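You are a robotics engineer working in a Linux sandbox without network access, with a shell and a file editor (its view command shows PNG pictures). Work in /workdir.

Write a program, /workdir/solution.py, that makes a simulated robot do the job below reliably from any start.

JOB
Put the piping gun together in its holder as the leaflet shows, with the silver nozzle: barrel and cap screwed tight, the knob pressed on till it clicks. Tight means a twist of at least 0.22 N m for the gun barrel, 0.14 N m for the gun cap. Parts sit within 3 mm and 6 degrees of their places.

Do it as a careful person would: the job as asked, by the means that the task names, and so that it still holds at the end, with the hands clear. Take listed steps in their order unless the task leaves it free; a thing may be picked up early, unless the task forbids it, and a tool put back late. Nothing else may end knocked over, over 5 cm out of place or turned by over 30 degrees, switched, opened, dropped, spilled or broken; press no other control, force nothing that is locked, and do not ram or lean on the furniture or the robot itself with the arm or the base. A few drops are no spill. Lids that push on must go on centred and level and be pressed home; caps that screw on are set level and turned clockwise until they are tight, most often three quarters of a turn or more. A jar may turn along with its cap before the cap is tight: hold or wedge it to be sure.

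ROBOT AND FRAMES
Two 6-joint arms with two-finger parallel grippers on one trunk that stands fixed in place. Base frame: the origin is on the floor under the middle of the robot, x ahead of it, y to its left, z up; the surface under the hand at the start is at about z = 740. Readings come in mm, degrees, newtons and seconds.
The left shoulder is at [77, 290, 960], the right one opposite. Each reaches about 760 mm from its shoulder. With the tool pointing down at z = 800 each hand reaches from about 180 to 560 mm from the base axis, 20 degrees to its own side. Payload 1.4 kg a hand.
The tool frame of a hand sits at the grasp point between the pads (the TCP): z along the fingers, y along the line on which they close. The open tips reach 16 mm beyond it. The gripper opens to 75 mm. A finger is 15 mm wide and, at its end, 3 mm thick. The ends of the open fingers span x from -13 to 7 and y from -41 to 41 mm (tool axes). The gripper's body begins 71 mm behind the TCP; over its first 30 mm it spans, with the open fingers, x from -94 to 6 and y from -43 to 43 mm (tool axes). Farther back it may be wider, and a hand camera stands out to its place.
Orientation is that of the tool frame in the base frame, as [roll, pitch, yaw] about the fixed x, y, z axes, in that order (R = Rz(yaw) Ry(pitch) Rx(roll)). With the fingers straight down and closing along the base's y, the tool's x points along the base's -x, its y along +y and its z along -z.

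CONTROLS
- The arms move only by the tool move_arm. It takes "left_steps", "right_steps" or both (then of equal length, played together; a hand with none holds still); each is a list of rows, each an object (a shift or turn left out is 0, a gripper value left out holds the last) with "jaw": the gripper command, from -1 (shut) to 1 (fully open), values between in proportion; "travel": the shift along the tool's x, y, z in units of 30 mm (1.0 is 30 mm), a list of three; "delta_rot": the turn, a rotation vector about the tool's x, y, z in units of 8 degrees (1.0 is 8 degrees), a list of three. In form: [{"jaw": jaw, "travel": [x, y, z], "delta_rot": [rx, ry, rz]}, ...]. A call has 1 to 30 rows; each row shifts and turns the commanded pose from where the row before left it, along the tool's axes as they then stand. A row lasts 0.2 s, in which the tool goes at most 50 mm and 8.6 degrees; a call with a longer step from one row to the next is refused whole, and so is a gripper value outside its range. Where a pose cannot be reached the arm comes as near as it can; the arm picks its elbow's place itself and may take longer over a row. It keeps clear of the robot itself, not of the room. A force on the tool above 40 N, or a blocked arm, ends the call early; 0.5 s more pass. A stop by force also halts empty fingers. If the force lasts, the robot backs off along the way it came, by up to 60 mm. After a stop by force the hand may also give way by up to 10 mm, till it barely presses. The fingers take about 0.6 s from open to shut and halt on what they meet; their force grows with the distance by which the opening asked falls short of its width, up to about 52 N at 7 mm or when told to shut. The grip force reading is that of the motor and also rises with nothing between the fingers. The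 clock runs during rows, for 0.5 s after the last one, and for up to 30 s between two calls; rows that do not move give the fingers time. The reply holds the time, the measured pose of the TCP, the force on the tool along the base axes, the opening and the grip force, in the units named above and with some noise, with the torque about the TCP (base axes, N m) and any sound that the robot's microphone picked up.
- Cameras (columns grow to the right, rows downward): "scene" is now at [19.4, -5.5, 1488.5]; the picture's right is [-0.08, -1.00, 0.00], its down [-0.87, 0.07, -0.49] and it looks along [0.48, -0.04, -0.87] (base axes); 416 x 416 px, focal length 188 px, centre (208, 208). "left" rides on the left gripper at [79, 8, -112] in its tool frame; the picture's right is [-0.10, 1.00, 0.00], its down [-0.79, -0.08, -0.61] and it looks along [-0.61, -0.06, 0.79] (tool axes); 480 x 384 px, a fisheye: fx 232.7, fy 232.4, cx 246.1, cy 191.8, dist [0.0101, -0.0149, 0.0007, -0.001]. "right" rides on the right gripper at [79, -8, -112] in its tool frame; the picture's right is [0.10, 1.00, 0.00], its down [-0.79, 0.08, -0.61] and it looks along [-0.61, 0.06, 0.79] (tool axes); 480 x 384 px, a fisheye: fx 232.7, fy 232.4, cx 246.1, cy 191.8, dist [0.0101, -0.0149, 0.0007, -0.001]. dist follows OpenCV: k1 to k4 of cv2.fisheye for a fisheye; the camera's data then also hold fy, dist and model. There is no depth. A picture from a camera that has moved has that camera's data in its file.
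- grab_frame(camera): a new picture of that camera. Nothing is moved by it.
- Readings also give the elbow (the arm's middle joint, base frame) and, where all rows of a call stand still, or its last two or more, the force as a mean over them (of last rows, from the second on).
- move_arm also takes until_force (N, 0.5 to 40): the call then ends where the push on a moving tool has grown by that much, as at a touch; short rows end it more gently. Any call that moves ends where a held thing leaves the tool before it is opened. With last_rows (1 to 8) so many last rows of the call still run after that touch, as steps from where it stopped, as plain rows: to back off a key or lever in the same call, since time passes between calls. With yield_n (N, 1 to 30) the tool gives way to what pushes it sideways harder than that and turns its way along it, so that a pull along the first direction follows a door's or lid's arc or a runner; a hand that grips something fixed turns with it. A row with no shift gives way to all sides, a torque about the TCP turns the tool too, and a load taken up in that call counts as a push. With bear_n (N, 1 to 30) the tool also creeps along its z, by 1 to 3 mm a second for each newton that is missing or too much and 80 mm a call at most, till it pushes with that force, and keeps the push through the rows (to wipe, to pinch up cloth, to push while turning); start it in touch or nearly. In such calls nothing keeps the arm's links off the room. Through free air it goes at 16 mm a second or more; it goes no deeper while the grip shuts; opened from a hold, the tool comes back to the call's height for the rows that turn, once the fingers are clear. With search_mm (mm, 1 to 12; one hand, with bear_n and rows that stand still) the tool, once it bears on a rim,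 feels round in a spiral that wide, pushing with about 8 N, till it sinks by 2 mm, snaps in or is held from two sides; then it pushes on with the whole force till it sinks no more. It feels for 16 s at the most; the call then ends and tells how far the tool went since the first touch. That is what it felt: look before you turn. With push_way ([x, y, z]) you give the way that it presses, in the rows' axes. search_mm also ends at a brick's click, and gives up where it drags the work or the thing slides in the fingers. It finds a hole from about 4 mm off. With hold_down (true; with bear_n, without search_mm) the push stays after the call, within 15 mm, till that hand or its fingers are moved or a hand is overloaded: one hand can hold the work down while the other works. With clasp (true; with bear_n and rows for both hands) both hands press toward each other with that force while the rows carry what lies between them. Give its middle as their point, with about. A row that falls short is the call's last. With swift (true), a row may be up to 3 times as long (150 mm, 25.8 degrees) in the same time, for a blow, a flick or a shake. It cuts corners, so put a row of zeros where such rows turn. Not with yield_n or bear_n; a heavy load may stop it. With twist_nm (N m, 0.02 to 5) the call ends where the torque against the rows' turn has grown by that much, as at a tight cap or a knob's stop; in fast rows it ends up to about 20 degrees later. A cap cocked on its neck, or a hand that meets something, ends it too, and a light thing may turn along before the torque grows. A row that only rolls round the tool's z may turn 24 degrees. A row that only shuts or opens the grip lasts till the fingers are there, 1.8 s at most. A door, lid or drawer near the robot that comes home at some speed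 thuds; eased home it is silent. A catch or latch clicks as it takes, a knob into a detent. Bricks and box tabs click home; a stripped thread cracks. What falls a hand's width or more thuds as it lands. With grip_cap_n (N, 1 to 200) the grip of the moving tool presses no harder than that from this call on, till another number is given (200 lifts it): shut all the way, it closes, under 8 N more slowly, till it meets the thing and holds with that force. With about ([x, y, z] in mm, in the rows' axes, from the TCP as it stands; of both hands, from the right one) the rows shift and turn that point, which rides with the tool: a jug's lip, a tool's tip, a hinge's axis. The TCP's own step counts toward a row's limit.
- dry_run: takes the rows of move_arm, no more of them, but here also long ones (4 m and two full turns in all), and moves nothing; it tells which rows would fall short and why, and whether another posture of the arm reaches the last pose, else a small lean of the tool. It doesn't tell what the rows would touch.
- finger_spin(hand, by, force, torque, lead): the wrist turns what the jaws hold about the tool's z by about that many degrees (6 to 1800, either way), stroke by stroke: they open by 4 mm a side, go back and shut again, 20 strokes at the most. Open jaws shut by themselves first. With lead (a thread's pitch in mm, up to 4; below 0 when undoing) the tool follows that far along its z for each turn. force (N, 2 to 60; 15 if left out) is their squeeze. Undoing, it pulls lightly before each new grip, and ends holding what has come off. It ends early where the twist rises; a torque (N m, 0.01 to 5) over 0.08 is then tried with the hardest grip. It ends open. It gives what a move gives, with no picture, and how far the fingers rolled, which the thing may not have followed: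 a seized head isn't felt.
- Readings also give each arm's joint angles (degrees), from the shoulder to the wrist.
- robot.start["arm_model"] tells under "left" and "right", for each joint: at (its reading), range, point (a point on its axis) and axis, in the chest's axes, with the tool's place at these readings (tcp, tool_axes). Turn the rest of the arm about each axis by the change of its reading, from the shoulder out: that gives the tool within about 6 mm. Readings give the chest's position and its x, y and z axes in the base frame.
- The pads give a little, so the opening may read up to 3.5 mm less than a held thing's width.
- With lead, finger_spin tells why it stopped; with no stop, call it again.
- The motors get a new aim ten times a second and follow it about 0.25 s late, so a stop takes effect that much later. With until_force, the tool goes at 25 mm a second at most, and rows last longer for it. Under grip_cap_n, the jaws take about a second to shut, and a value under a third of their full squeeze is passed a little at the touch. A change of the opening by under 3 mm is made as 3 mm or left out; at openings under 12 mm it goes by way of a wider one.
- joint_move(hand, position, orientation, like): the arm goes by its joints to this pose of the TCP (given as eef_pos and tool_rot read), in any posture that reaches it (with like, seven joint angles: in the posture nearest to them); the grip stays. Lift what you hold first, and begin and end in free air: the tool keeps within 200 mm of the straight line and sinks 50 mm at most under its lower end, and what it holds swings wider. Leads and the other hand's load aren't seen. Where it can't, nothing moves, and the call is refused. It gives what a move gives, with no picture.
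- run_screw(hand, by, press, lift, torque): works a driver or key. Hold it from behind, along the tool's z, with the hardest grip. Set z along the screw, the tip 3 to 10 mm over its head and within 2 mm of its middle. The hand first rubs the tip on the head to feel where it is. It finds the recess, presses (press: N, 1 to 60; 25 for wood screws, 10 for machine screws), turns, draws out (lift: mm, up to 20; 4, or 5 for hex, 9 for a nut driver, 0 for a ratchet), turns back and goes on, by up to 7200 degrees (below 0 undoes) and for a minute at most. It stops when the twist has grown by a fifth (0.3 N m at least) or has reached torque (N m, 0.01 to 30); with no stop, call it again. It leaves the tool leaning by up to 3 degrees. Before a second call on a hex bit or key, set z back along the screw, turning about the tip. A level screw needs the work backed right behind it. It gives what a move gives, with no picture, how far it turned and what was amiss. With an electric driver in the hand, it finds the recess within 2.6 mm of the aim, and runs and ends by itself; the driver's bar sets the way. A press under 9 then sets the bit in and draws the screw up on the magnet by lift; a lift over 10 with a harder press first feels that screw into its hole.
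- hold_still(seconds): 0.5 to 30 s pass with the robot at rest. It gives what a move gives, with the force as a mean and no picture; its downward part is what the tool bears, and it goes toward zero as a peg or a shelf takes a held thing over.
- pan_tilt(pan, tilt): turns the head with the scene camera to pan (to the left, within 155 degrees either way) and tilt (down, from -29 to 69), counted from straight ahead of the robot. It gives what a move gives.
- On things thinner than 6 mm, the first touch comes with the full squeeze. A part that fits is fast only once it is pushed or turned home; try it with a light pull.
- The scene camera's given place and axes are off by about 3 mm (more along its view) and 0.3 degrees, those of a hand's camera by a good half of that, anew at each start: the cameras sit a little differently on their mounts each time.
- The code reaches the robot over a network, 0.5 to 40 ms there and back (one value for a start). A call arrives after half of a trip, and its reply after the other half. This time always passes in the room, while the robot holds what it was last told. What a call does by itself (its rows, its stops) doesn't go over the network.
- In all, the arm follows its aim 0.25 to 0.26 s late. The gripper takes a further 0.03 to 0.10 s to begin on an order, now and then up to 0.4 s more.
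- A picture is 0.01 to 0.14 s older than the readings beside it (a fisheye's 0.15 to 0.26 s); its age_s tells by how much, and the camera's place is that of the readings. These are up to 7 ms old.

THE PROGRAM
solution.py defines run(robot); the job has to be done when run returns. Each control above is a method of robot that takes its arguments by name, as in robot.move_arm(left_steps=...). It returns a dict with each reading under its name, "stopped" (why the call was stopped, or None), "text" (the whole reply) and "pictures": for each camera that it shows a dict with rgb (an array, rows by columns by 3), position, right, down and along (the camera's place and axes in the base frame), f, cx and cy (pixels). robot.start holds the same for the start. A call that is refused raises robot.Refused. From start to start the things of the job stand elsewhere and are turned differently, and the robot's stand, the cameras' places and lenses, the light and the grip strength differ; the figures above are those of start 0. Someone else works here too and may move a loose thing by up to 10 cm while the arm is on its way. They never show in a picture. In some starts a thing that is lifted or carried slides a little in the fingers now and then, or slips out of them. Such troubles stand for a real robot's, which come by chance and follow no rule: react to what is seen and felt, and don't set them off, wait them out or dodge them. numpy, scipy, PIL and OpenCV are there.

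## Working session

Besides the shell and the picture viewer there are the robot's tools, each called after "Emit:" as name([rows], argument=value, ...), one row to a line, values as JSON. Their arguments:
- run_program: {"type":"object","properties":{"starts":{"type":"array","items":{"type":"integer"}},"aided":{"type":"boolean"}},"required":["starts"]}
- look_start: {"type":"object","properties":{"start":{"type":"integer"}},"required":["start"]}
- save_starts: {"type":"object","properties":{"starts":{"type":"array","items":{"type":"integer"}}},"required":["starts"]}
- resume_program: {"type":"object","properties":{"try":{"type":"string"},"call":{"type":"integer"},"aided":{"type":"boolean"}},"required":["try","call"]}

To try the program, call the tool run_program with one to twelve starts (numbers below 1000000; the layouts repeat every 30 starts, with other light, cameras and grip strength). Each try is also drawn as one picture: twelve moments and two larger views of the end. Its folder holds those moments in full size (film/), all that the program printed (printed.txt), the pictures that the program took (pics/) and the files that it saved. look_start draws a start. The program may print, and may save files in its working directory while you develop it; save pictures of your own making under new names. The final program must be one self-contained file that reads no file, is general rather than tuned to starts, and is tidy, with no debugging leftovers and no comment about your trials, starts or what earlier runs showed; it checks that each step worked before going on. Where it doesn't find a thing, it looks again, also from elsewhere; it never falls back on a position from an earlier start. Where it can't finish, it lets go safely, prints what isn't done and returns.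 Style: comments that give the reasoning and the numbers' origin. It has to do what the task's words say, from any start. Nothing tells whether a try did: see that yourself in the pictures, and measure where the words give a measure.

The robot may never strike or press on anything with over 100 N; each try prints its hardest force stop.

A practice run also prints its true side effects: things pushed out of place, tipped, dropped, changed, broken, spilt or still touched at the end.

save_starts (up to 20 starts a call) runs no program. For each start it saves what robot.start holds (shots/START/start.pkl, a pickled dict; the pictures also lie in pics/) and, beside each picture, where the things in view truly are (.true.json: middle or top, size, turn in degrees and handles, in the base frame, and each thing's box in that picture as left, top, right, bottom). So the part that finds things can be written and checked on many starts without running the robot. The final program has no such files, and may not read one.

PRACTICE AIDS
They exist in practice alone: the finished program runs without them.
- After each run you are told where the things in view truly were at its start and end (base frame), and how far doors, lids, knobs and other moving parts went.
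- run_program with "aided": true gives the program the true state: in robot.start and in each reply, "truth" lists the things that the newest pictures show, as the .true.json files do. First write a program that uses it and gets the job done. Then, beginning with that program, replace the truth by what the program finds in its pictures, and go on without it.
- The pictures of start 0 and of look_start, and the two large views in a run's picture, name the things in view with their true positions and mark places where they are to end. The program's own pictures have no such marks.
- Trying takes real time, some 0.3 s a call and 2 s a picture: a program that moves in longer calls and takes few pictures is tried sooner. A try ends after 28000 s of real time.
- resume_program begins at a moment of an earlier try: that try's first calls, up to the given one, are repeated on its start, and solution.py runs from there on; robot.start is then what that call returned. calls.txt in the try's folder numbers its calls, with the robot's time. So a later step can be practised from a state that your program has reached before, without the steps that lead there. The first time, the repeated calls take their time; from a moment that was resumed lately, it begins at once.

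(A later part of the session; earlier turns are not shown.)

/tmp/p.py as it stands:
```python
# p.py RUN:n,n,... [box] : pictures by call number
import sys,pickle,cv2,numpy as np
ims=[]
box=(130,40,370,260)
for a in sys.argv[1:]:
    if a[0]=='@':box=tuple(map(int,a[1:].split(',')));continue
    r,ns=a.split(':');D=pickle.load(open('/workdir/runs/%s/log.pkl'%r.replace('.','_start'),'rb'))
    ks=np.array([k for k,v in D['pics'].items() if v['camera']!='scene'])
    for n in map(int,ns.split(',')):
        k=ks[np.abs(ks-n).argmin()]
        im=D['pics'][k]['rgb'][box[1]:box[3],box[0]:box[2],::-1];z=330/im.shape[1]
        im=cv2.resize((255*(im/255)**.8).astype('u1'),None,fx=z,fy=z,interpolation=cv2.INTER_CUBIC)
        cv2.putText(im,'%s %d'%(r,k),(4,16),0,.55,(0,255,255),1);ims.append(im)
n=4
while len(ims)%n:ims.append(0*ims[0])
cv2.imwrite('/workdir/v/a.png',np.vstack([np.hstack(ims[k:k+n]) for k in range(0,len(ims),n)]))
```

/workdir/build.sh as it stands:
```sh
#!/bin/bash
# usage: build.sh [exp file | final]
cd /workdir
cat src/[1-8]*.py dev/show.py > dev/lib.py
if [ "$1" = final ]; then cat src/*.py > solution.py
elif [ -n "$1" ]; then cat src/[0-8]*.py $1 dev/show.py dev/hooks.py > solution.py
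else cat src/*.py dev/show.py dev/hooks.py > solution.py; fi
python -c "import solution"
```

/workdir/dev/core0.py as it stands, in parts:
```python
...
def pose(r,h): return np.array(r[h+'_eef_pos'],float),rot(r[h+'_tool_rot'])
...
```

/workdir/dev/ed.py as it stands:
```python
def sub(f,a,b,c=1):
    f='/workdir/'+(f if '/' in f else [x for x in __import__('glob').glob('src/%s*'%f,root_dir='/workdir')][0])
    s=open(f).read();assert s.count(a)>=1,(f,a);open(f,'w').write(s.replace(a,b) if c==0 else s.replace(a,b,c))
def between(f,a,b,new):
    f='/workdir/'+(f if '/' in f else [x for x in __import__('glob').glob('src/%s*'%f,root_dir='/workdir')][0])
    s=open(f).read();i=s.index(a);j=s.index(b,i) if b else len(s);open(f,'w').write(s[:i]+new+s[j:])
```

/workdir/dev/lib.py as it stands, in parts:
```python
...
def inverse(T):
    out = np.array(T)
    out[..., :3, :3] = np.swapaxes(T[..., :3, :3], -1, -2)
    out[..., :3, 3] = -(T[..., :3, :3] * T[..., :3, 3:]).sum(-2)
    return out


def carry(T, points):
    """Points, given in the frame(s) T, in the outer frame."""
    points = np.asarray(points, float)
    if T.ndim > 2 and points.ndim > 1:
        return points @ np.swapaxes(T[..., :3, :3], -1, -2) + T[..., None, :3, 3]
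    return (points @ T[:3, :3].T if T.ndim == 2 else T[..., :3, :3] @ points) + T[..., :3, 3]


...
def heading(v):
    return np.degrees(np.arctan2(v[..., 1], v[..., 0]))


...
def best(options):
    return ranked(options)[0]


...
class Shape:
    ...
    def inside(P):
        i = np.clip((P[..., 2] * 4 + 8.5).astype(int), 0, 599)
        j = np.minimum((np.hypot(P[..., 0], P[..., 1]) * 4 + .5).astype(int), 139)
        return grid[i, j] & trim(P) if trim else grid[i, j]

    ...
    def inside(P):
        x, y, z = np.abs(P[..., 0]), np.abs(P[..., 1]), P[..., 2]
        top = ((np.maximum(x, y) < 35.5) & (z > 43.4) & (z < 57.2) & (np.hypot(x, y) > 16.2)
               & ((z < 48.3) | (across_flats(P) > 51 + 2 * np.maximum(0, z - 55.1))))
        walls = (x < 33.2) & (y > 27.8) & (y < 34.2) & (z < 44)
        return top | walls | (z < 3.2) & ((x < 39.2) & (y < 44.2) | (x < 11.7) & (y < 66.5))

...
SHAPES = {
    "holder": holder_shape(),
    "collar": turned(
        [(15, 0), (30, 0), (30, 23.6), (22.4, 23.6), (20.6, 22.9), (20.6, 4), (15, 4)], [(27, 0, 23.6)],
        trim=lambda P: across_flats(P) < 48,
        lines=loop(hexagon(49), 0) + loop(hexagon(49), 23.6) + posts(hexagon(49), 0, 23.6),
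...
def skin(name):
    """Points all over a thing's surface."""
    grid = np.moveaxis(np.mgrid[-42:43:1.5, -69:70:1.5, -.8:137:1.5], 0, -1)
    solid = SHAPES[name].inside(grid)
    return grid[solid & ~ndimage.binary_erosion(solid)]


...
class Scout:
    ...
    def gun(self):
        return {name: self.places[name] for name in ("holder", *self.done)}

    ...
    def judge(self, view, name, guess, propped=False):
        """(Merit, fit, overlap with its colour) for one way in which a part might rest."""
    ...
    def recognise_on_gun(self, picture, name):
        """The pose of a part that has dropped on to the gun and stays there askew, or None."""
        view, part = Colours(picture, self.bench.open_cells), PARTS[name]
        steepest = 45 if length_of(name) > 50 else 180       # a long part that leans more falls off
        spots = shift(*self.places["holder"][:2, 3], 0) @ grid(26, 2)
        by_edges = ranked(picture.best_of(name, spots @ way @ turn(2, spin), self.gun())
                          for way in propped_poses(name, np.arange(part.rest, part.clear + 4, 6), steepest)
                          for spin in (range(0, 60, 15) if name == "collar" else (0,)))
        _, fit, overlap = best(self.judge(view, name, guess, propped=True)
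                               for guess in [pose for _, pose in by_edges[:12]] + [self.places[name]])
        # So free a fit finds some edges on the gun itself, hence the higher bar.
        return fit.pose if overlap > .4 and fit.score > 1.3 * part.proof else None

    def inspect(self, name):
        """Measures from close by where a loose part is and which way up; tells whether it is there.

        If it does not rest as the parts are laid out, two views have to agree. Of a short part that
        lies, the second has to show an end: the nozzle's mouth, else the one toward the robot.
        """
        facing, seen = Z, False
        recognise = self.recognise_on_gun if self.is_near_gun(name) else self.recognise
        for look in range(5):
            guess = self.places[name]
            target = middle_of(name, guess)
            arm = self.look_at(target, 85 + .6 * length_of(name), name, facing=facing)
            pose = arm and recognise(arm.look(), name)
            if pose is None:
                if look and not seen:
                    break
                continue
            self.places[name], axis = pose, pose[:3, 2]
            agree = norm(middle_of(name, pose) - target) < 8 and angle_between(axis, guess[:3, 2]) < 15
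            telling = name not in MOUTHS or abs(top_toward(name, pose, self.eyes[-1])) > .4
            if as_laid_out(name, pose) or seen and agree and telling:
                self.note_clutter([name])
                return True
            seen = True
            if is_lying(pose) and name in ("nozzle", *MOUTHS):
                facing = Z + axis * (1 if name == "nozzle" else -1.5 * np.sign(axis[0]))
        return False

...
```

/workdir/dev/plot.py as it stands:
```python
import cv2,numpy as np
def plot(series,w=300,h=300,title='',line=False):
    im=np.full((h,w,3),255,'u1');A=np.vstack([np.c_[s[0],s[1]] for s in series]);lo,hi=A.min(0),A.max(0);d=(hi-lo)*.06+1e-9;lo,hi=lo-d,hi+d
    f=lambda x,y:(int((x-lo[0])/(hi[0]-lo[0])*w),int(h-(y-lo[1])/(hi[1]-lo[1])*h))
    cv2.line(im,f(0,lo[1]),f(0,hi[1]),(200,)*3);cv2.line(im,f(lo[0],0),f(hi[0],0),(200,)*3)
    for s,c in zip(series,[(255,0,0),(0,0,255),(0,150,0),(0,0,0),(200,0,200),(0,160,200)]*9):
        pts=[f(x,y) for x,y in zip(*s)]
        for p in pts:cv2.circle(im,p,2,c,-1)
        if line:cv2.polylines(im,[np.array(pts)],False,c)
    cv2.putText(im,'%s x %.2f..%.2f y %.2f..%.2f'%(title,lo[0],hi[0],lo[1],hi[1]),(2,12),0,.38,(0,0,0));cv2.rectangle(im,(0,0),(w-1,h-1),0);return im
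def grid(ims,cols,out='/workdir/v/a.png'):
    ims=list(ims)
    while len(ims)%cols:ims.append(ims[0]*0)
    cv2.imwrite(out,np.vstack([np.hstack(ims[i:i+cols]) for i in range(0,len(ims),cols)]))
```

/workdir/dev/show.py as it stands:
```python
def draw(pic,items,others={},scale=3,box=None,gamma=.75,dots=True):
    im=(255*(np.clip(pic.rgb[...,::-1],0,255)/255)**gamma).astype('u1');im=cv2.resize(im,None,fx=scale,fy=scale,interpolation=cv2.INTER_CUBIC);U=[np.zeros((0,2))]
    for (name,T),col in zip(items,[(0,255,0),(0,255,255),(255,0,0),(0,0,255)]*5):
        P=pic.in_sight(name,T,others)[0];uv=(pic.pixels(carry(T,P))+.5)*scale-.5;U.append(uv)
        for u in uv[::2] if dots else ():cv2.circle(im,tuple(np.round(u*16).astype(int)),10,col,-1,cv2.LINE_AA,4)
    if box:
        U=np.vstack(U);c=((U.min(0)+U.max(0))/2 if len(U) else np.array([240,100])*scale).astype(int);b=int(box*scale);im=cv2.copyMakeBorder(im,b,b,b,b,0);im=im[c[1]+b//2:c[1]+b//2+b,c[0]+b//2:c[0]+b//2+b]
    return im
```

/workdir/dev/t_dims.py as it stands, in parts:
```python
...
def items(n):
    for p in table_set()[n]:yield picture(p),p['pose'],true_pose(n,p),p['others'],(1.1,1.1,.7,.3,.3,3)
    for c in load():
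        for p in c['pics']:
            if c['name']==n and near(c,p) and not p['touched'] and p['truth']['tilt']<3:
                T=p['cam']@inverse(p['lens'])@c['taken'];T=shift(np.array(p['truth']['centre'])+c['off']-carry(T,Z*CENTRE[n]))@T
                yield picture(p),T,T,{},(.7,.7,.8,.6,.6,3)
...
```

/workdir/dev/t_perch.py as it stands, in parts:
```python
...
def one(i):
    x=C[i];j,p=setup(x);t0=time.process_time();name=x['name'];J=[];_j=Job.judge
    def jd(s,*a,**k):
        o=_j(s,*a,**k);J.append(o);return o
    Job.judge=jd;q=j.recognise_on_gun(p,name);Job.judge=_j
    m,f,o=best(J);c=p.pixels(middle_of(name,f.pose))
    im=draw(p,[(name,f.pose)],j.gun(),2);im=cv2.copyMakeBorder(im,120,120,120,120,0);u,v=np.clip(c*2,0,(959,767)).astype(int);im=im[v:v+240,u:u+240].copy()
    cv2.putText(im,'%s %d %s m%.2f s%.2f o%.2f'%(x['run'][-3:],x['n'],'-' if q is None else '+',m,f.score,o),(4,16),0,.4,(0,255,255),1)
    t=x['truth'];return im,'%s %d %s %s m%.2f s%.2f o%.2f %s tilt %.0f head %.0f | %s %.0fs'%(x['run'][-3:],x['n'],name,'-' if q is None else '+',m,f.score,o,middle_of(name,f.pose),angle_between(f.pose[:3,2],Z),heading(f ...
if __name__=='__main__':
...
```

```bash
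cd /workdir && PYTHONPATH=dev python - <<'E'
from ed import *
sub('80','steepest = 45 if','steepest = 15 if')
E
./build.sh; time python dev/t_perch.py "x['name']=='plunger' or x['name']=='barrel' and up(x)" | grep " + \|barrel" | cut -c1-120
```

```text
359 505 plunger + m0.52 s0.34 o0.60 [384.  89. 869.] tilt 20 head -61 | ([442.0, -44.0, 752.0], 95) 2s
359 508 plunger + m0.50 s0.33 o0.58 [385.  98. 866.] tilt 18 head 8 | ([442.0, -44.0, 752.0], 95) 2s
359 511 plunger + m0.59 s0.35 o0.72 [368.  95. 866.] tilt 16 head -158 | ([442.0, -44.0, 752.0], 95) 2s
359 514 plunger + m0.51 s0.29 o0.67 [375.  98. 868.] tilt 14 head -165 | ([442.0, -44.0, 752.0], 95) 2s
359 517 plunger + m0.55 s0.39 o0.56 [377.  59. 955.] tilt 23 head 97 | ([442.0, -44.0, 752.0], 95) 2s
362 508 plunger + m0.55 s0.32 o0.69 [464.   8. 860.] tilt 7 head 131 | ([371.0, -203.0, 12.0], 95) 2s
362 512 plunger + m0.54 s0.31 o0.70 [468.  -4. 869.] tilt 17 head 148 | ([371.0, -203.0, 12.0], 95) 2s
362 579 plunger + m0.53 s0.32 o0.66 [474.  -1. 863.] tilt 17 head 147 | ([371.0, -203.0, 12.0], 95) 2s
362 600 plunger + m0.45 s0.29 o0.56 [468.   8. 950.] tilt 4 head 119 | ([371.0, -203.0, 12.0], 95) 2s
362 603 plunger + m0.48 s0.37 o0.47 [512. -31. 942.] tilt 23 head 13 | ([371.0, -203.0, 12.0], 95) 2s
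362 606 plunger + m0.54 s0.38 o0.57 [476.  35. 871.] tilt 50 head 114 | ([371.0, -203.0, 12.0], 95) 2s
362 655 plunger + m0.59 s0.30 o0.81 [465.   1. 867.] tilt 15 head 149 | ([371.0, -203.0, 12.0], 95) 2s
362 658 plunger + m0.59 s0.37 o0.68 [475.  18. 866.] tilt 17 head 146 | ([371.0, -203.0, 12.0], 95) 2s
362 675 plunger + m0.56 s0.39 o0.58 [496.   9. 919.] tilt 19 head 54 | ([371.0, -203.0, 12.0], 95) 2s
362 682 plunger + m0.48 s0.30 o0.60 [460. -11. 959.] tilt 6 head -127 | ([371.0, -203.0, 12.0], 95) 2s
362 686 plunger + m0.74 s0.47 o0.78 [465.   5. 869.] tilt 14 head 152 | ([371.0, -203.0, 12.0], 95) 2s
362 735 plunger + m0.61 s0.36 o0.74 [467.  14. 869.] tilt 15 head 159 | ([371.0, -203.0, 12.0], 95) 2s
362 738 plunger + m0.60 s0.36 o0.73 [468.   4. 864.] tilt 17 head 133 | ([371.0, -203.0, 12.0], 95) 2s
362 752 plunger + m0.50 s0.32 o0.59 [482.  10. 871.] tilt 15 head 17 | ([371.0, -203.0, 12.0], 95) 2s
362 755 plunger + m0.54 s0.40 o0.51 [515. -19. 898.] tilt 20 head 67 | ([371.0, -203.0, 12.0], 95) 2s
362 823 plunger + m0.54 s0.30 o0.71 [475.  -4. 866.] tilt 14 head 158 | ([371.0, -203.0, 12.0], 95) 2s
362 827 plunger + m0.65 s0.38 o0.77 [464.   1. 866.] tilt 16 head 152 | ([371.0, -203.0, 12.0], 95) 2s
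362 890 plunger + m0.60 s0.37 o0.71 [468.  15. 875.] tilt 16 head 171 | ([371.0, -203.0, 12.0], 95) 2s
362 893 plunger + m0.49 s0.36 o0.49 [518.  18. 947.] tilt 21 head 33 | ([371.0, -203.0, 12.0], 95) 2s
362 896 plunger + m0.54 s0.38 o0.56 [483.  -2. 864.] tilt 9 head 48 | ([371.0, -203.0, 12.0], 95) 2s
362 904 plunger + m0.49 s0.31 o0.60 [493.  16. 935.] tilt 20 head 44 | ([371.0, -203.0, 12.0], 95) 2s
362 924 plunger + m0.67 s0.43 o0.72 [471.   8. 864.] tilt 17 head -175 | ([371.0, -203.0, 12.0], 95) 2s
362 928 plunger + m0.45 s0.33 o0.48 [511.   8. 949.] tilt 23 head -97 | ([371.0, -203.0, 12.0], 95) 2s
362 931 plunger + m0.53 s0.33 o0.65 [474.  -5. 871.] tilt 18 head 137 | ([371.0, -203.0, 12.0], 95) 2s
362 996 plunger + m0.44 s0.33 o0.46 [514. -24. 964.] tilt 41 head 2 | ([371.0, -203.0, 12.0], 95) 2s
362 1000 plunger + m0.63 s0.39 o0.71 [471.   9. 865.] tilt 16 head -178 | ([371.0, -203.0, 12.0], 95) 2s
362 1004 plunger + m0.46 s0.32 o0.52 [512.  21. 951.] tilt 21 head -95 | ([371.0, -203.0, 12.0], 95) 2s
364 205 barrel + m0.71 s0.37 o0.92 [445.  46. 852.] tilt 3 head -79 | ([452.0, 43.0, 859.0], 0) 1s
364 208 barrel + m0.66 s0.49 o0.57 [405.  68. 853.] tilt 17 head 155 | ([452.0, 43.0, 859.0], 0) 1s
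364 211 barrel + m0.68 s0.34 o0.91 [448.  46. 852.] tilt 4 head -38 | ([452.0, 43.0, 859.0], 0) 1s
364 214 barrel + m0.68 s0.34 o0.92 [445.  45. 851.] tilt 3 head -64 | ([452.0, 43.0, 859.0], 0) 1s
364 217 barrel + m0.73 s0.38 o0.94 [450.  50. 850.] tilt 3 head 2 | ([452.0, 43.0, 859.0], 0) 1s
364 294 barrel + m0.73 s0.38 o0.94 [447.  47. 851.] tilt 3 head -40 | ([452.0, 43.0, 859.0], 0) 1s
364 297 barrel + m0.74 s0.40 o0.91 [444.  50. 859.] tilt 1 head 6 | ([452.0, 43.0, 859.0], 0) 1s
364 300 barrel + m0.68 s0.35 o0.91 [446.  45. 850.] tilt 3 head -74 | ([452.0, 43.0, 859.0], 0) 1s
364 303 barrel + m0.73 s0.37 o0.96 [448.  47. 851.] tilt 3 head -40 | ([452.0, 43.0, 859.0], 0) 1s
364 306 barrel + m0.67 s0.35 o0.87 [450.  50. 851.] tilt 3 head 4 | ([452.0, 43.0, 859.0], 0) 1s
364 318 barrel + m0.69 s0.36 o0.89 [447.  48. 854.] tilt 3 head -38 | ([452.0, 43.0, 859.0], 0) 1s
364 321 barrel + m0.75 s0.41 o0.92 [445.  46. 852.] tilt 3 head -80 | ([452.0, 43.0, 859.0], 0) 1s
364 324 barrel + m0.68 s0.34 o0.92 [449.  49. 849.] tilt 2 head -17 | ([452.0, 43.0, 859.0], 0) 1s
364 327 barrel + m0.73 s0.38 o0.95 [447.  46. 851.] tilt 3 head -45 | ([452.0, 43.0, 859.0], 0) 1s
364 331 barrel + m0.80 s0.43 o0.97 [443.  50. 859.] tilt 1 head 23 | ([452.0, 43.0, 859.0], 0) 1s
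364 393 barrel + m0.68 s0.33 o0.94 [447.  47. 851.] tilt 3 head -56 | ([452.0, 43.0, 859.0], 0) 1s
364 396 barrel + m0.72 s0.43 o0.82 [448.  47. 853.] tilt 4 head -35 | ([452.0, 43.0, 859.0], 0) 1s
364 399 barrel + m0.71 s0.53 o0.61 [408.  58. 855.] tilt 18 head 156 | ([452.0, 43.0, 859.0], 0) 1s
364 402 barrel + m0.68 s0.34 o0.93 [447.  46. 851.] tilt 3 head -64 | ([452.0, 43.0, 859.0], 0) 1s
364 405 barrel + m0.68 s0.36 o0.88 [448.  47. 853.] tilt 3 head -28 | ([452.0, 43.0, 859.0], 0) 1s
364 418 barrel + m0.78 s0.41 o0.97 [443.  50. 858.] tilt 1 head 17 | ([452.0, 43.0, 859.0], 0) 1s
364 422 barrel + m0.67 s0.33 o0.92 [449.  48. 850.] tilt 3 head -31 | ([452.0, 43.0, 859.0], 0) 1s
364 425 barrel + m0.68 s0.34 o0.92 [446.  45. 849.] tilt 3 head -71 | ([452.0, 43.0, 859.0], 0) 1s
364 429 barrel + m0.84 s0.47 o0.98 [443.  50. 859.] tilt 1 head 14 | ([452.0, 43.0, 859.0], 0) 1s
364 884 plunger + m0.87 s0.58 o0.83 [410.  41. 942.] tilt 22 head -139 | ([421.0, 29.0, 939.0], 25) 2s
364 888 plunger + m0.99 s0.71 o0.79 [415.  38. 935.] tilt 25 head -122 | ([421.0, 29.0, 939.0], 25) 2s
372 319 plunger + m0.49 s0.35 o0.51 [431.  75. 866.] tilt 14 head 102 | ([624.0, 54.0, 752.0], 95) 2s
real	1m3.019s
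user	2m4.081s
sys	0m0.224s
```

```bash
cd /workdir && PYTHONPATH=dev python - <<'E'
from ed import *
between('80','        _, fit, overlap = best(self.judge(view, name, guess, propped=True)','    def inspect(','''        options = [self.judge(view, name, guess, propped=True)
                   for guess in [pose for _, pose in by_edges[:12]] + [self.places[name]]]
        # So free a fit finds some edges on the gun itself, hence the higher bar.
        _, fit, overlap = best((merit - 3 * self.sunk(name, fit.pose), fit, overlap)
                               for merit, fit, overlap in options)
        there = overlap > .4 and fit.score > 1.3 * part.proof and self.sunk(name, fit.pose) < .1
        return fit.pose if there else None

    def sunk(self, name, pose):
        """The share of a part's surface that would lie within the gun."""
        return np.any([SHAPES[other].inside(carry(inverse(place) @ pose, skin(name)))
                       for other, place in self.gun().items()], 0).mean()

''')
sub('dev/t_perch.py','m,f,o=best(J);','m,f,o=best((m-3*j.sunk(name,f.pose),f,o) for m,f,o in J);')
sub('dev/t_perch.py',"tilt %.0f head %.0f |","tilt %.0f sunk %.3f |")
sub('dev/t_perch.py',"heading(f.pose[:3,2]),t and","j.sunk(name,f.pose),t and")
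E
./build.sh; time python dev/t_perch.py "x['name']=='plunger' or up(x)" | grep " + \|barrel\|collar\|nozzle" | cut -c1-120
```

```text
358 84 collar + m1.08 s0.74 o0.94 [395. -92. 806.] tilt 14 sunk 0.003 | ([390.0, -99.0, 809.0], 14) 16s
358 87 collar + m1.16 s0.82 o0.93 [395. -91. 806.] tilt 14 sunk 0.000 | ([390.0, -99.0, 809.0], 14) 16s
359 143 collar + m1.00 s0.72 o0.96 [387. 120. 808.] tilt 2 sunk 0.028 | ([385.0, 128.0, 811.0], 0) 17s
359 146 collar + m1.06 s0.83 o0.94 [386. 120. 808.] tilt 2 sunk 0.040 | ([385.0, 128.0, 811.0], 0) 17s
359 217 nozzle + m0.66 s0.54 o0.50 [384.  89. 817.] tilt 65 sunk 0.002 | ([383.0, 97.0, 816.0], 62) 6s
359 220 nozzle + m0.88 s0.76 o0.65 [385.  91. 816.] tilt 60 sunk 0.027 | ([383.0, 97.0, 816.0], 62) 6s
359 508 plunger + m0.42 s0.30 o0.47 [367.  62. 950.] tilt 17 sunk 0.000 | ([442.0, -44.0, 752.0], 95) 2s
359 517 plunger + m0.55 s0.39 o0.56 [377.  59. 955.] tilt 23 sunk 0.000 | ([442.0, -44.0, 752.0], 95) 2s
362 78 collar + m1.15 s0.78 o0.97 [479.  -0. 808.] tilt 23 sunk 0.000 | ([480.0, 0.0, 810.0], 22) 17s
362 82 collar + m1.05 s0.71 o0.93 [478.   0. 809.] tilt 23 sunk 0.000 | ([480.0, 0.0, 810.0], 22) 18s
362 148 nozzle + m0.74 s0.54 o0.64 [478.   7. 827.] tilt 78 sunk 0.000 | ([484.0, 3.0, 816.0], 62) 6s
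362 152 nozzle + m0.84 s0.71 o0.53 [482.   4. 813.] tilt 57 sunk 0.007 | ([484.0, 3.0, 816.0], 62) 6s
362 155 nozzle + m0.73 s0.47 o0.76 [482. -11. 819.] tilt 54 sunk 0.001 | ([484.0, 3.0, 816.0], 62) 6s
362 159 nozzle + m0.88 s0.63 o0.76 [479.  10. 826.] tilt 53 sunk 0.000 | ([484.0, 3.0, 816.0], 62) 6s
362 163 nozzle + m0.66 s0.53 o0.50 [480.  -1. 823.] tilt 61 sunk 0.000 | ([484.0, 3.0, 816.0], 62) 6s
362 201 nozzle + m0.58 s0.38 o0.71 [483.   3. 814.] tilt 63 sunk 0.012 | ([484.0, 3.0, 816.0], 62) 6s
362 204 nozzle + m0.76 s0.65 o0.49 [485.   3. 816.] tilt 66 sunk 0.005 | ([484.0, 3.0, 816.0], 62) 6s
362 207 nozzle + m0.77 s0.67 o0.56 [483.   3. 813.] tilt 56 sunk 0.019 | ([484.0, 3.0, 816.0], 62) 6s
362 597 plunger + m0.47 s0.30 o0.58 [476.  22. 951.] tilt 4 sunk 0.000 | ([371.0, -203.0, 12.0], 95) 2s
362 603 plunger + m0.48 s0.37 o0.47 [512. -31. 942.] tilt 23 sunk 0.000 | ([371.0, -203.0, 12.0], 95) 2s
362 675 plunger + m0.52 s0.36 o0.55 [514.  11. 954.] tilt 20 sunk 0.000 | ([371.0, -203.0, 12.0], 95) 2s
362 682 plunger + m0.48 s0.30 o0.60 [460. -11. 959.] tilt 6 sunk 0.000 | ([371.0, -203.0, 12.0], 95) 2s
362 738 plunger + m0.43 s0.32 o0.46 [455.  -3. 952.] tilt 17 sunk 0.000 | ([371.0, -203.0, 12.0], 95) 2s
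362 755 plunger + m0.54 s0.40 o0.51 [515. -19. 898.] tilt 20 sunk 0.000 | ([371.0, -203.0, 12.0], 95) 2s
362 893 plunger + m0.48 s0.35 o0.49 [515.  20. 949.] tilt 21 sunk 0.000 | ([371.0, -203.0, 12.0], 95) 2s
362 904 plunger + m0.47 s0.34 o0.52 [504.  19. 961.] tilt 20 sunk 0.000 | ([371.0, -203.0, 12.0], 95) 2s
362 928 plunger + m0.45 s0.33 o0.48 [511.   8. 949.] tilt 23 sunk 0.000 | ([371.0, -203.0, 12.0], 95) 2s
362 996 plunger + m0.44 s0.33 o0.46 [514. -24. 964.] tilt 41 sunk 0.000 | ([371.0, -203.0, 12.0], 95) 2s
362 1004 plunger + m0.46 s0.32 o0.52 [512.  21. 951.] tilt 21 sunk 0.000 | ([371.0, -203.0, 12.0], 95) 2s
364 78 collar + m0.94 s0.63 o0.96 [425.  27. 808.] tilt 2 sunk 0.014 | ([432.0, 22.0, 811.0], 0) 17s
364 81 collar + m1.01 s0.66 o0.95 [425.  27. 809.] tilt 2 sunk 0.000 | ([432.0, 22.0, 811.0], 0) 16s
364 205 barrel + m0.65 s0.37 o0.92 [445.  46. 852.] tilt 3 sunk 0.018 | ([452.0, 43.0, 859.0], 0) 1s
364 208 barrel + m0.60 s0.49 o0.57 [405.  68. 853.] tilt 17 sunk 0.019 | ([452.0, 43.0, 859.0], 0) 1s
364 211 barrel + m0.62 s0.34 o0.91 [448.  46. 852.] tilt 4 sunk 0.019 | ([452.0, 43.0, 859.0], 0) 1s
364 214 barrel + m0.62 s0.34 o0.92 [445.  45. 851.] tilt 3 sunk 0.020 | ([452.0, 43.0, 859.0], 0) 1s
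364 217 barrel + m0.70 s0.35 o0.93 [444.  50. 859.] tilt 1 sunk 0.000 | ([452.0, 43.0, 859.0], 0) 1s
364 294 barrel + m0.68 s0.38 o0.94 [447.  47. 851.] tilt 3 sunk 0.019 | ([452.0, 43.0, 859.0], 0) 1s
364 297 barrel + m0.74 s0.40 o0.91 [444.  50. 859.] tilt 1 sunk 0.000 | ([452.0, 43.0, 859.0], 0) 1s
364 300 barrel + m0.62 s0.35 o0.91 [446.  45. 850.] tilt 3 sunk 0.020 | ([452.0, 43.0, 859.0], 0) 1s
364 303 barrel + m0.68 s0.37 o0.96 [448.  47. 851.] tilt 3 sunk 0.019 | ([452.0, 43.0, 859.0], 0) 1s
364 306 barrel + m0.61 s0.35 o0.87 [450.  50. 851.] tilt 3 sunk 0.019 | ([452.0, 43.0, 859.0], 0) 1s
364 318 barrel + m0.63 s0.36 o0.89 [447.  48. 854.] tilt 3 sunk 0.018 | ([452.0, 43.0, 859.0], 0) 1s
364 321 barrel + m0.69 s0.41 o0.92 [445.  46. 852.] tilt 3 sunk 0.018 | ([452.0, 43.0, 859.0], 0) 1s
364 324 barrel + m0.62 s0.34 o0.92 [449.  49. 849.] tilt 2 sunk 0.019 | ([452.0, 43.0, 859.0], 0) 1s
364 327 barrel + m0.67 s0.38 o0.95 [447.  46. 851.] tilt 3 sunk 0.020 | ([452.0, 43.0, 859.0], 0) 1s
364 331 barrel + m0.80 s0.43 o0.97 [443.  50. 859.] tilt 1 sunk 0.000 | ([452.0, 43.0, 859.0], 0) 1s
364 393 barrel + m0.62 s0.33 o0.94 [447.  47. 851.] tilt 3 sunk 0.019 | ([452.0, 43.0, 859.0], 0) 1s
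364 396 barrel + m0.67 s0.43 o0.82 [448.  47. 853.] tilt 4 sunk 0.017 | ([452.0, 43.0, 859.0], 0) 1s
364 399 barrel + m0.67 s0.53 o0.61 [408.  58. 855.] tilt 18 sunk 0.014 | ([452.0, 43.0, 859.0], 0) 1s
364 402 barrel + m0.62 s0.33 o0.93 [447.  46. 852.] tilt 3 sunk 0.019 | ([452.0, 43.0, 859.0], 0) 1s
364 405 barrel + m0.63 s0.36 o0.88 [448.  47. 853.] tilt 3 sunk 0.018 | ([452.0, 43.0, 859.0], 0) 1s
364 418 barrel + m0.78 s0.41 o0.97 [443.  50. 858.] tilt 1 sunk 0.000 | ([452.0, 43.0, 859.0], 0) 1s
364 422 barrel + m0.62 s0.33 o0.92 [449.  48. 850.] tilt 3 sunk 0.019 | ([452.0, 43.0, 859.0], 0) 1s
364 425 barrel + m0.62 s0.34 o0.92 [446.  45. 849.] tilt 3 sunk 0.020 | ([452.0, 43.0, 859.0], 0) 1s
364 429 barrel + m0.84 s0.47 o0.98 [443.  50. 859.] tilt 1 sunk 0.000 | ([452.0, 43.0, 859.0], 0) 1s
364 884 plunger + m0.76 s0.51 o0.73 [437.  22. 886.] tilt 20 sunk 0.000 | ([421.0, 29.0, 939.0], 25) 2s
369 80 collar + m1.01 s0.69 o0.88 [442.  52. 808.] tilt 11 sunk 0.000 | ([440.0, 45.0, 810.0], 13) 17s
369 83 collar + m1.01 s0.67 o0.93 [441.  50. 806.] tilt 11 sunk 0.003 | ([440.0, 45.0, 810.0], 13) 18s
369 726 sleeve + m0.80 s0.71 o0.92 [440.  58. 906.] tilt 179 sunk 0.083 | ([445.0, 48.0, 902.0], 0) 12s
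369 733 sleeve + m0.63 s0.56 o0.90 [440.  44. 911.] tilt 4 sunk 0.087 | ([445.0, 48.0, 902.0], 0) 12s
369 958 knob + m0.86 s0.68 o0.81 [433.  56. 927.] tilt 1 sunk 0.034 | ([434.0, 48.0, 925.0], 0) 7s
369 961 knob + m0.93 s0.71 o0.89 [433.  58. 926.] tilt 1 sunk 0.034 | ([434.0, 48.0, 925.0], 0) 7s
369 1039 knob + m0.91 s0.74 o0.77 [435.  57. 926.] tilt 1 sunk 0.034 | ([435.0, 48.0, 925.0], 0) 7s
369 1042 knob + m0.89 s0.71 o0.81 [434.  56. 926.] tilt 0 sunk 0.034 | ([435.0, 48.0, 925.0], 0) 7s
369 1106 knob + m0.92 s0.72 o0.84 [433.  59. 927.] tilt 1 sunk 0.034 | ([435.0, 50.0, 925.0], 0) 7s
369 1109 knob + m0.86 s0.67 o0.82 [435.  57. 925.] tilt 1 sunk 0.033 | ([435.0, 50.0, 925.0], 0) 7s
real	3m44.917s
user	7m22.336s
sys	0m0.310s
```

```bash
cd /workdir && PYTHONPATH=dev python - <<'E'
from ed import *
between('80','        options = [self.judge(view, name, guess, propped=True)\n                   for guess in [pose for _, pose in by_edges[:12]]','    def inspect(','''        merit, fit, overlap = best(self.judge(view, name, guess, propped=True)
                                   for guess in [pose for _, pose in by_edges[:12]] + [self.places[name]])
        # So free a fit gets a merit of up to 0.65 on the bare gun, where that has the part's colour.
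        return fit.pose if merit > .65 and overlap > .4 else None

''')
sub('80','# a long part that leans more falls off','# a long part that leans far falls off')
sub('dev/t_perch.py','m,f,o=best((m-3*j.sunk(name,f.pose),f,o) for m,f,o in J);','m,f,o=best(J);')
sub('dev/t_perch.py',"tilt %.0f sunk %.3f |","tilt %.0f head %.0f |")
sub('dev/t_perch.py',"j.sunk(name,f.pose),t and","heading(f.pose[:3,2]),t and")
E
./build.sh; awk '/DROP sleeve/{f=1} f' runs/058_start359/dbg.txt | grep -E "recognise|PRINT|DROP" | head -12 | cut -c1-130;  awk '/DROP cap/{f=1} f' runs/058_start364/dbg.txt | grep -E "recognise|PRINT|DROP|make_room" | head -12 | cut -c1-130; python /tmp/p.py @0,0,480,262 058.364:976,979
```

```text
[1001 1562] DROP sleeve [  5.   9. 207.] r 4.88
[1002 1564] PRINT Trouble: test drop of the sleeve at 5.
[1015 1582]   recognise sleeve None truth [337.0, 553.0, 751.0] yaw -44.0 tilt 90
[1018 1596]   recognise sleeve None truth [337.0, 553.0, 751.0] yaw -44.0 tilt 90
[1046 1669]   recognise sleeve None truth [337.0, 553.0, 751.0] yaw -44.0 tilt 90
[1049 1684]   recognise sleeve None truth [337.0, 553.0, 751.0] yaw -44.0 tilt 90
[1049 1684] PRINT Trouble: the sleeve is nowhere to be seen.
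[1061 1710]   recognise sleeve None truth [337.0, 553.0, 751.0] yaw -44.0 tilt 90
[1064 1725]   recognise sleeve None truth [337.0, 553.0, 751.0] yaw -44.0 tilt 90
[1092 1800]   recognise sleeve None truth [337.0, 553.0, 751.0] yaw -44.0 tilt 90
[1095 1816]   recognise sleeve None truth [337.0, 553.0, 751.0] yaw -44.0 tilt 90
[1095 1816] PRINT Trouble: the sleeve is nowhere to be seen.
[951 1596] DROP cap [ 19.  -8. 215.] r 15.83
[952 1598] PRINT Trouble: test drop of the cap at 16.
[967 1623]   recognise cap None truth [722.0, -149.0, 749.0] yaw 32.0 tilt 180
[970 1640]   recognise cap None truth [722.0, -149.0, 749.0] yaw 32.0 tilt 180
[976 1666]   recognise cap [ 712.  -140.9  748.9] tilt 180 head 25 truth [722.0, -149.0, 749.0] yaw 32.0 tilt 180
[979 1670]   recognise cap [ 713.7 -142.8  748.5] tilt 180 head 73 truth [722.0, -149.0, 749.0] yaw 32.0 tilt 180
[979 1670] > make_room cap
[979 1670] PRINT Trouble: the cap was where no grip takes it.
[988 1688]   recognise cap [ 711.5 -141.1  749.1] tilt 180 head 24 truth [722.0, -149.0, 749.0] yaw 32.0 tilt 180
[991 1691]   recognise cap [ 711.9 -143.   748.9] tilt 180 head 39 truth [722.0, -149.0, 749.0] yaw 32.0 tilt 180
[991 1691] > make_room cap
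[991 1691] PRINT Trouble: the cap was where no grip takes it.
```

View /workdir/runs/058_start364/film.png

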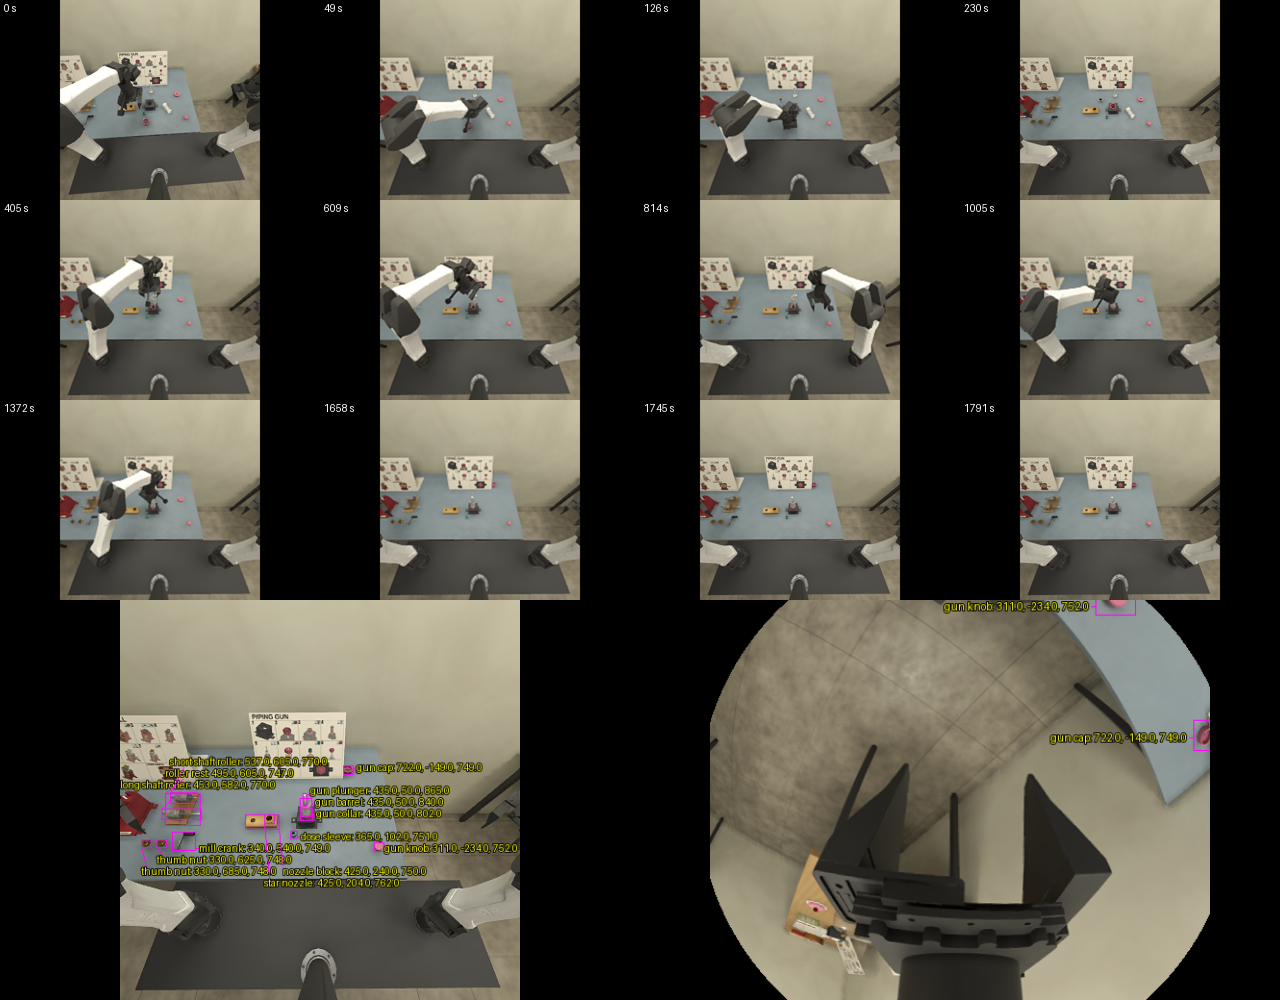

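```bash
cd /workdir && ./build.sh && awk 'length>108{print FILENAME": "FNR}' src/*.py; cp -r src /tmp/src_v2c
```

```text
(no output)
```

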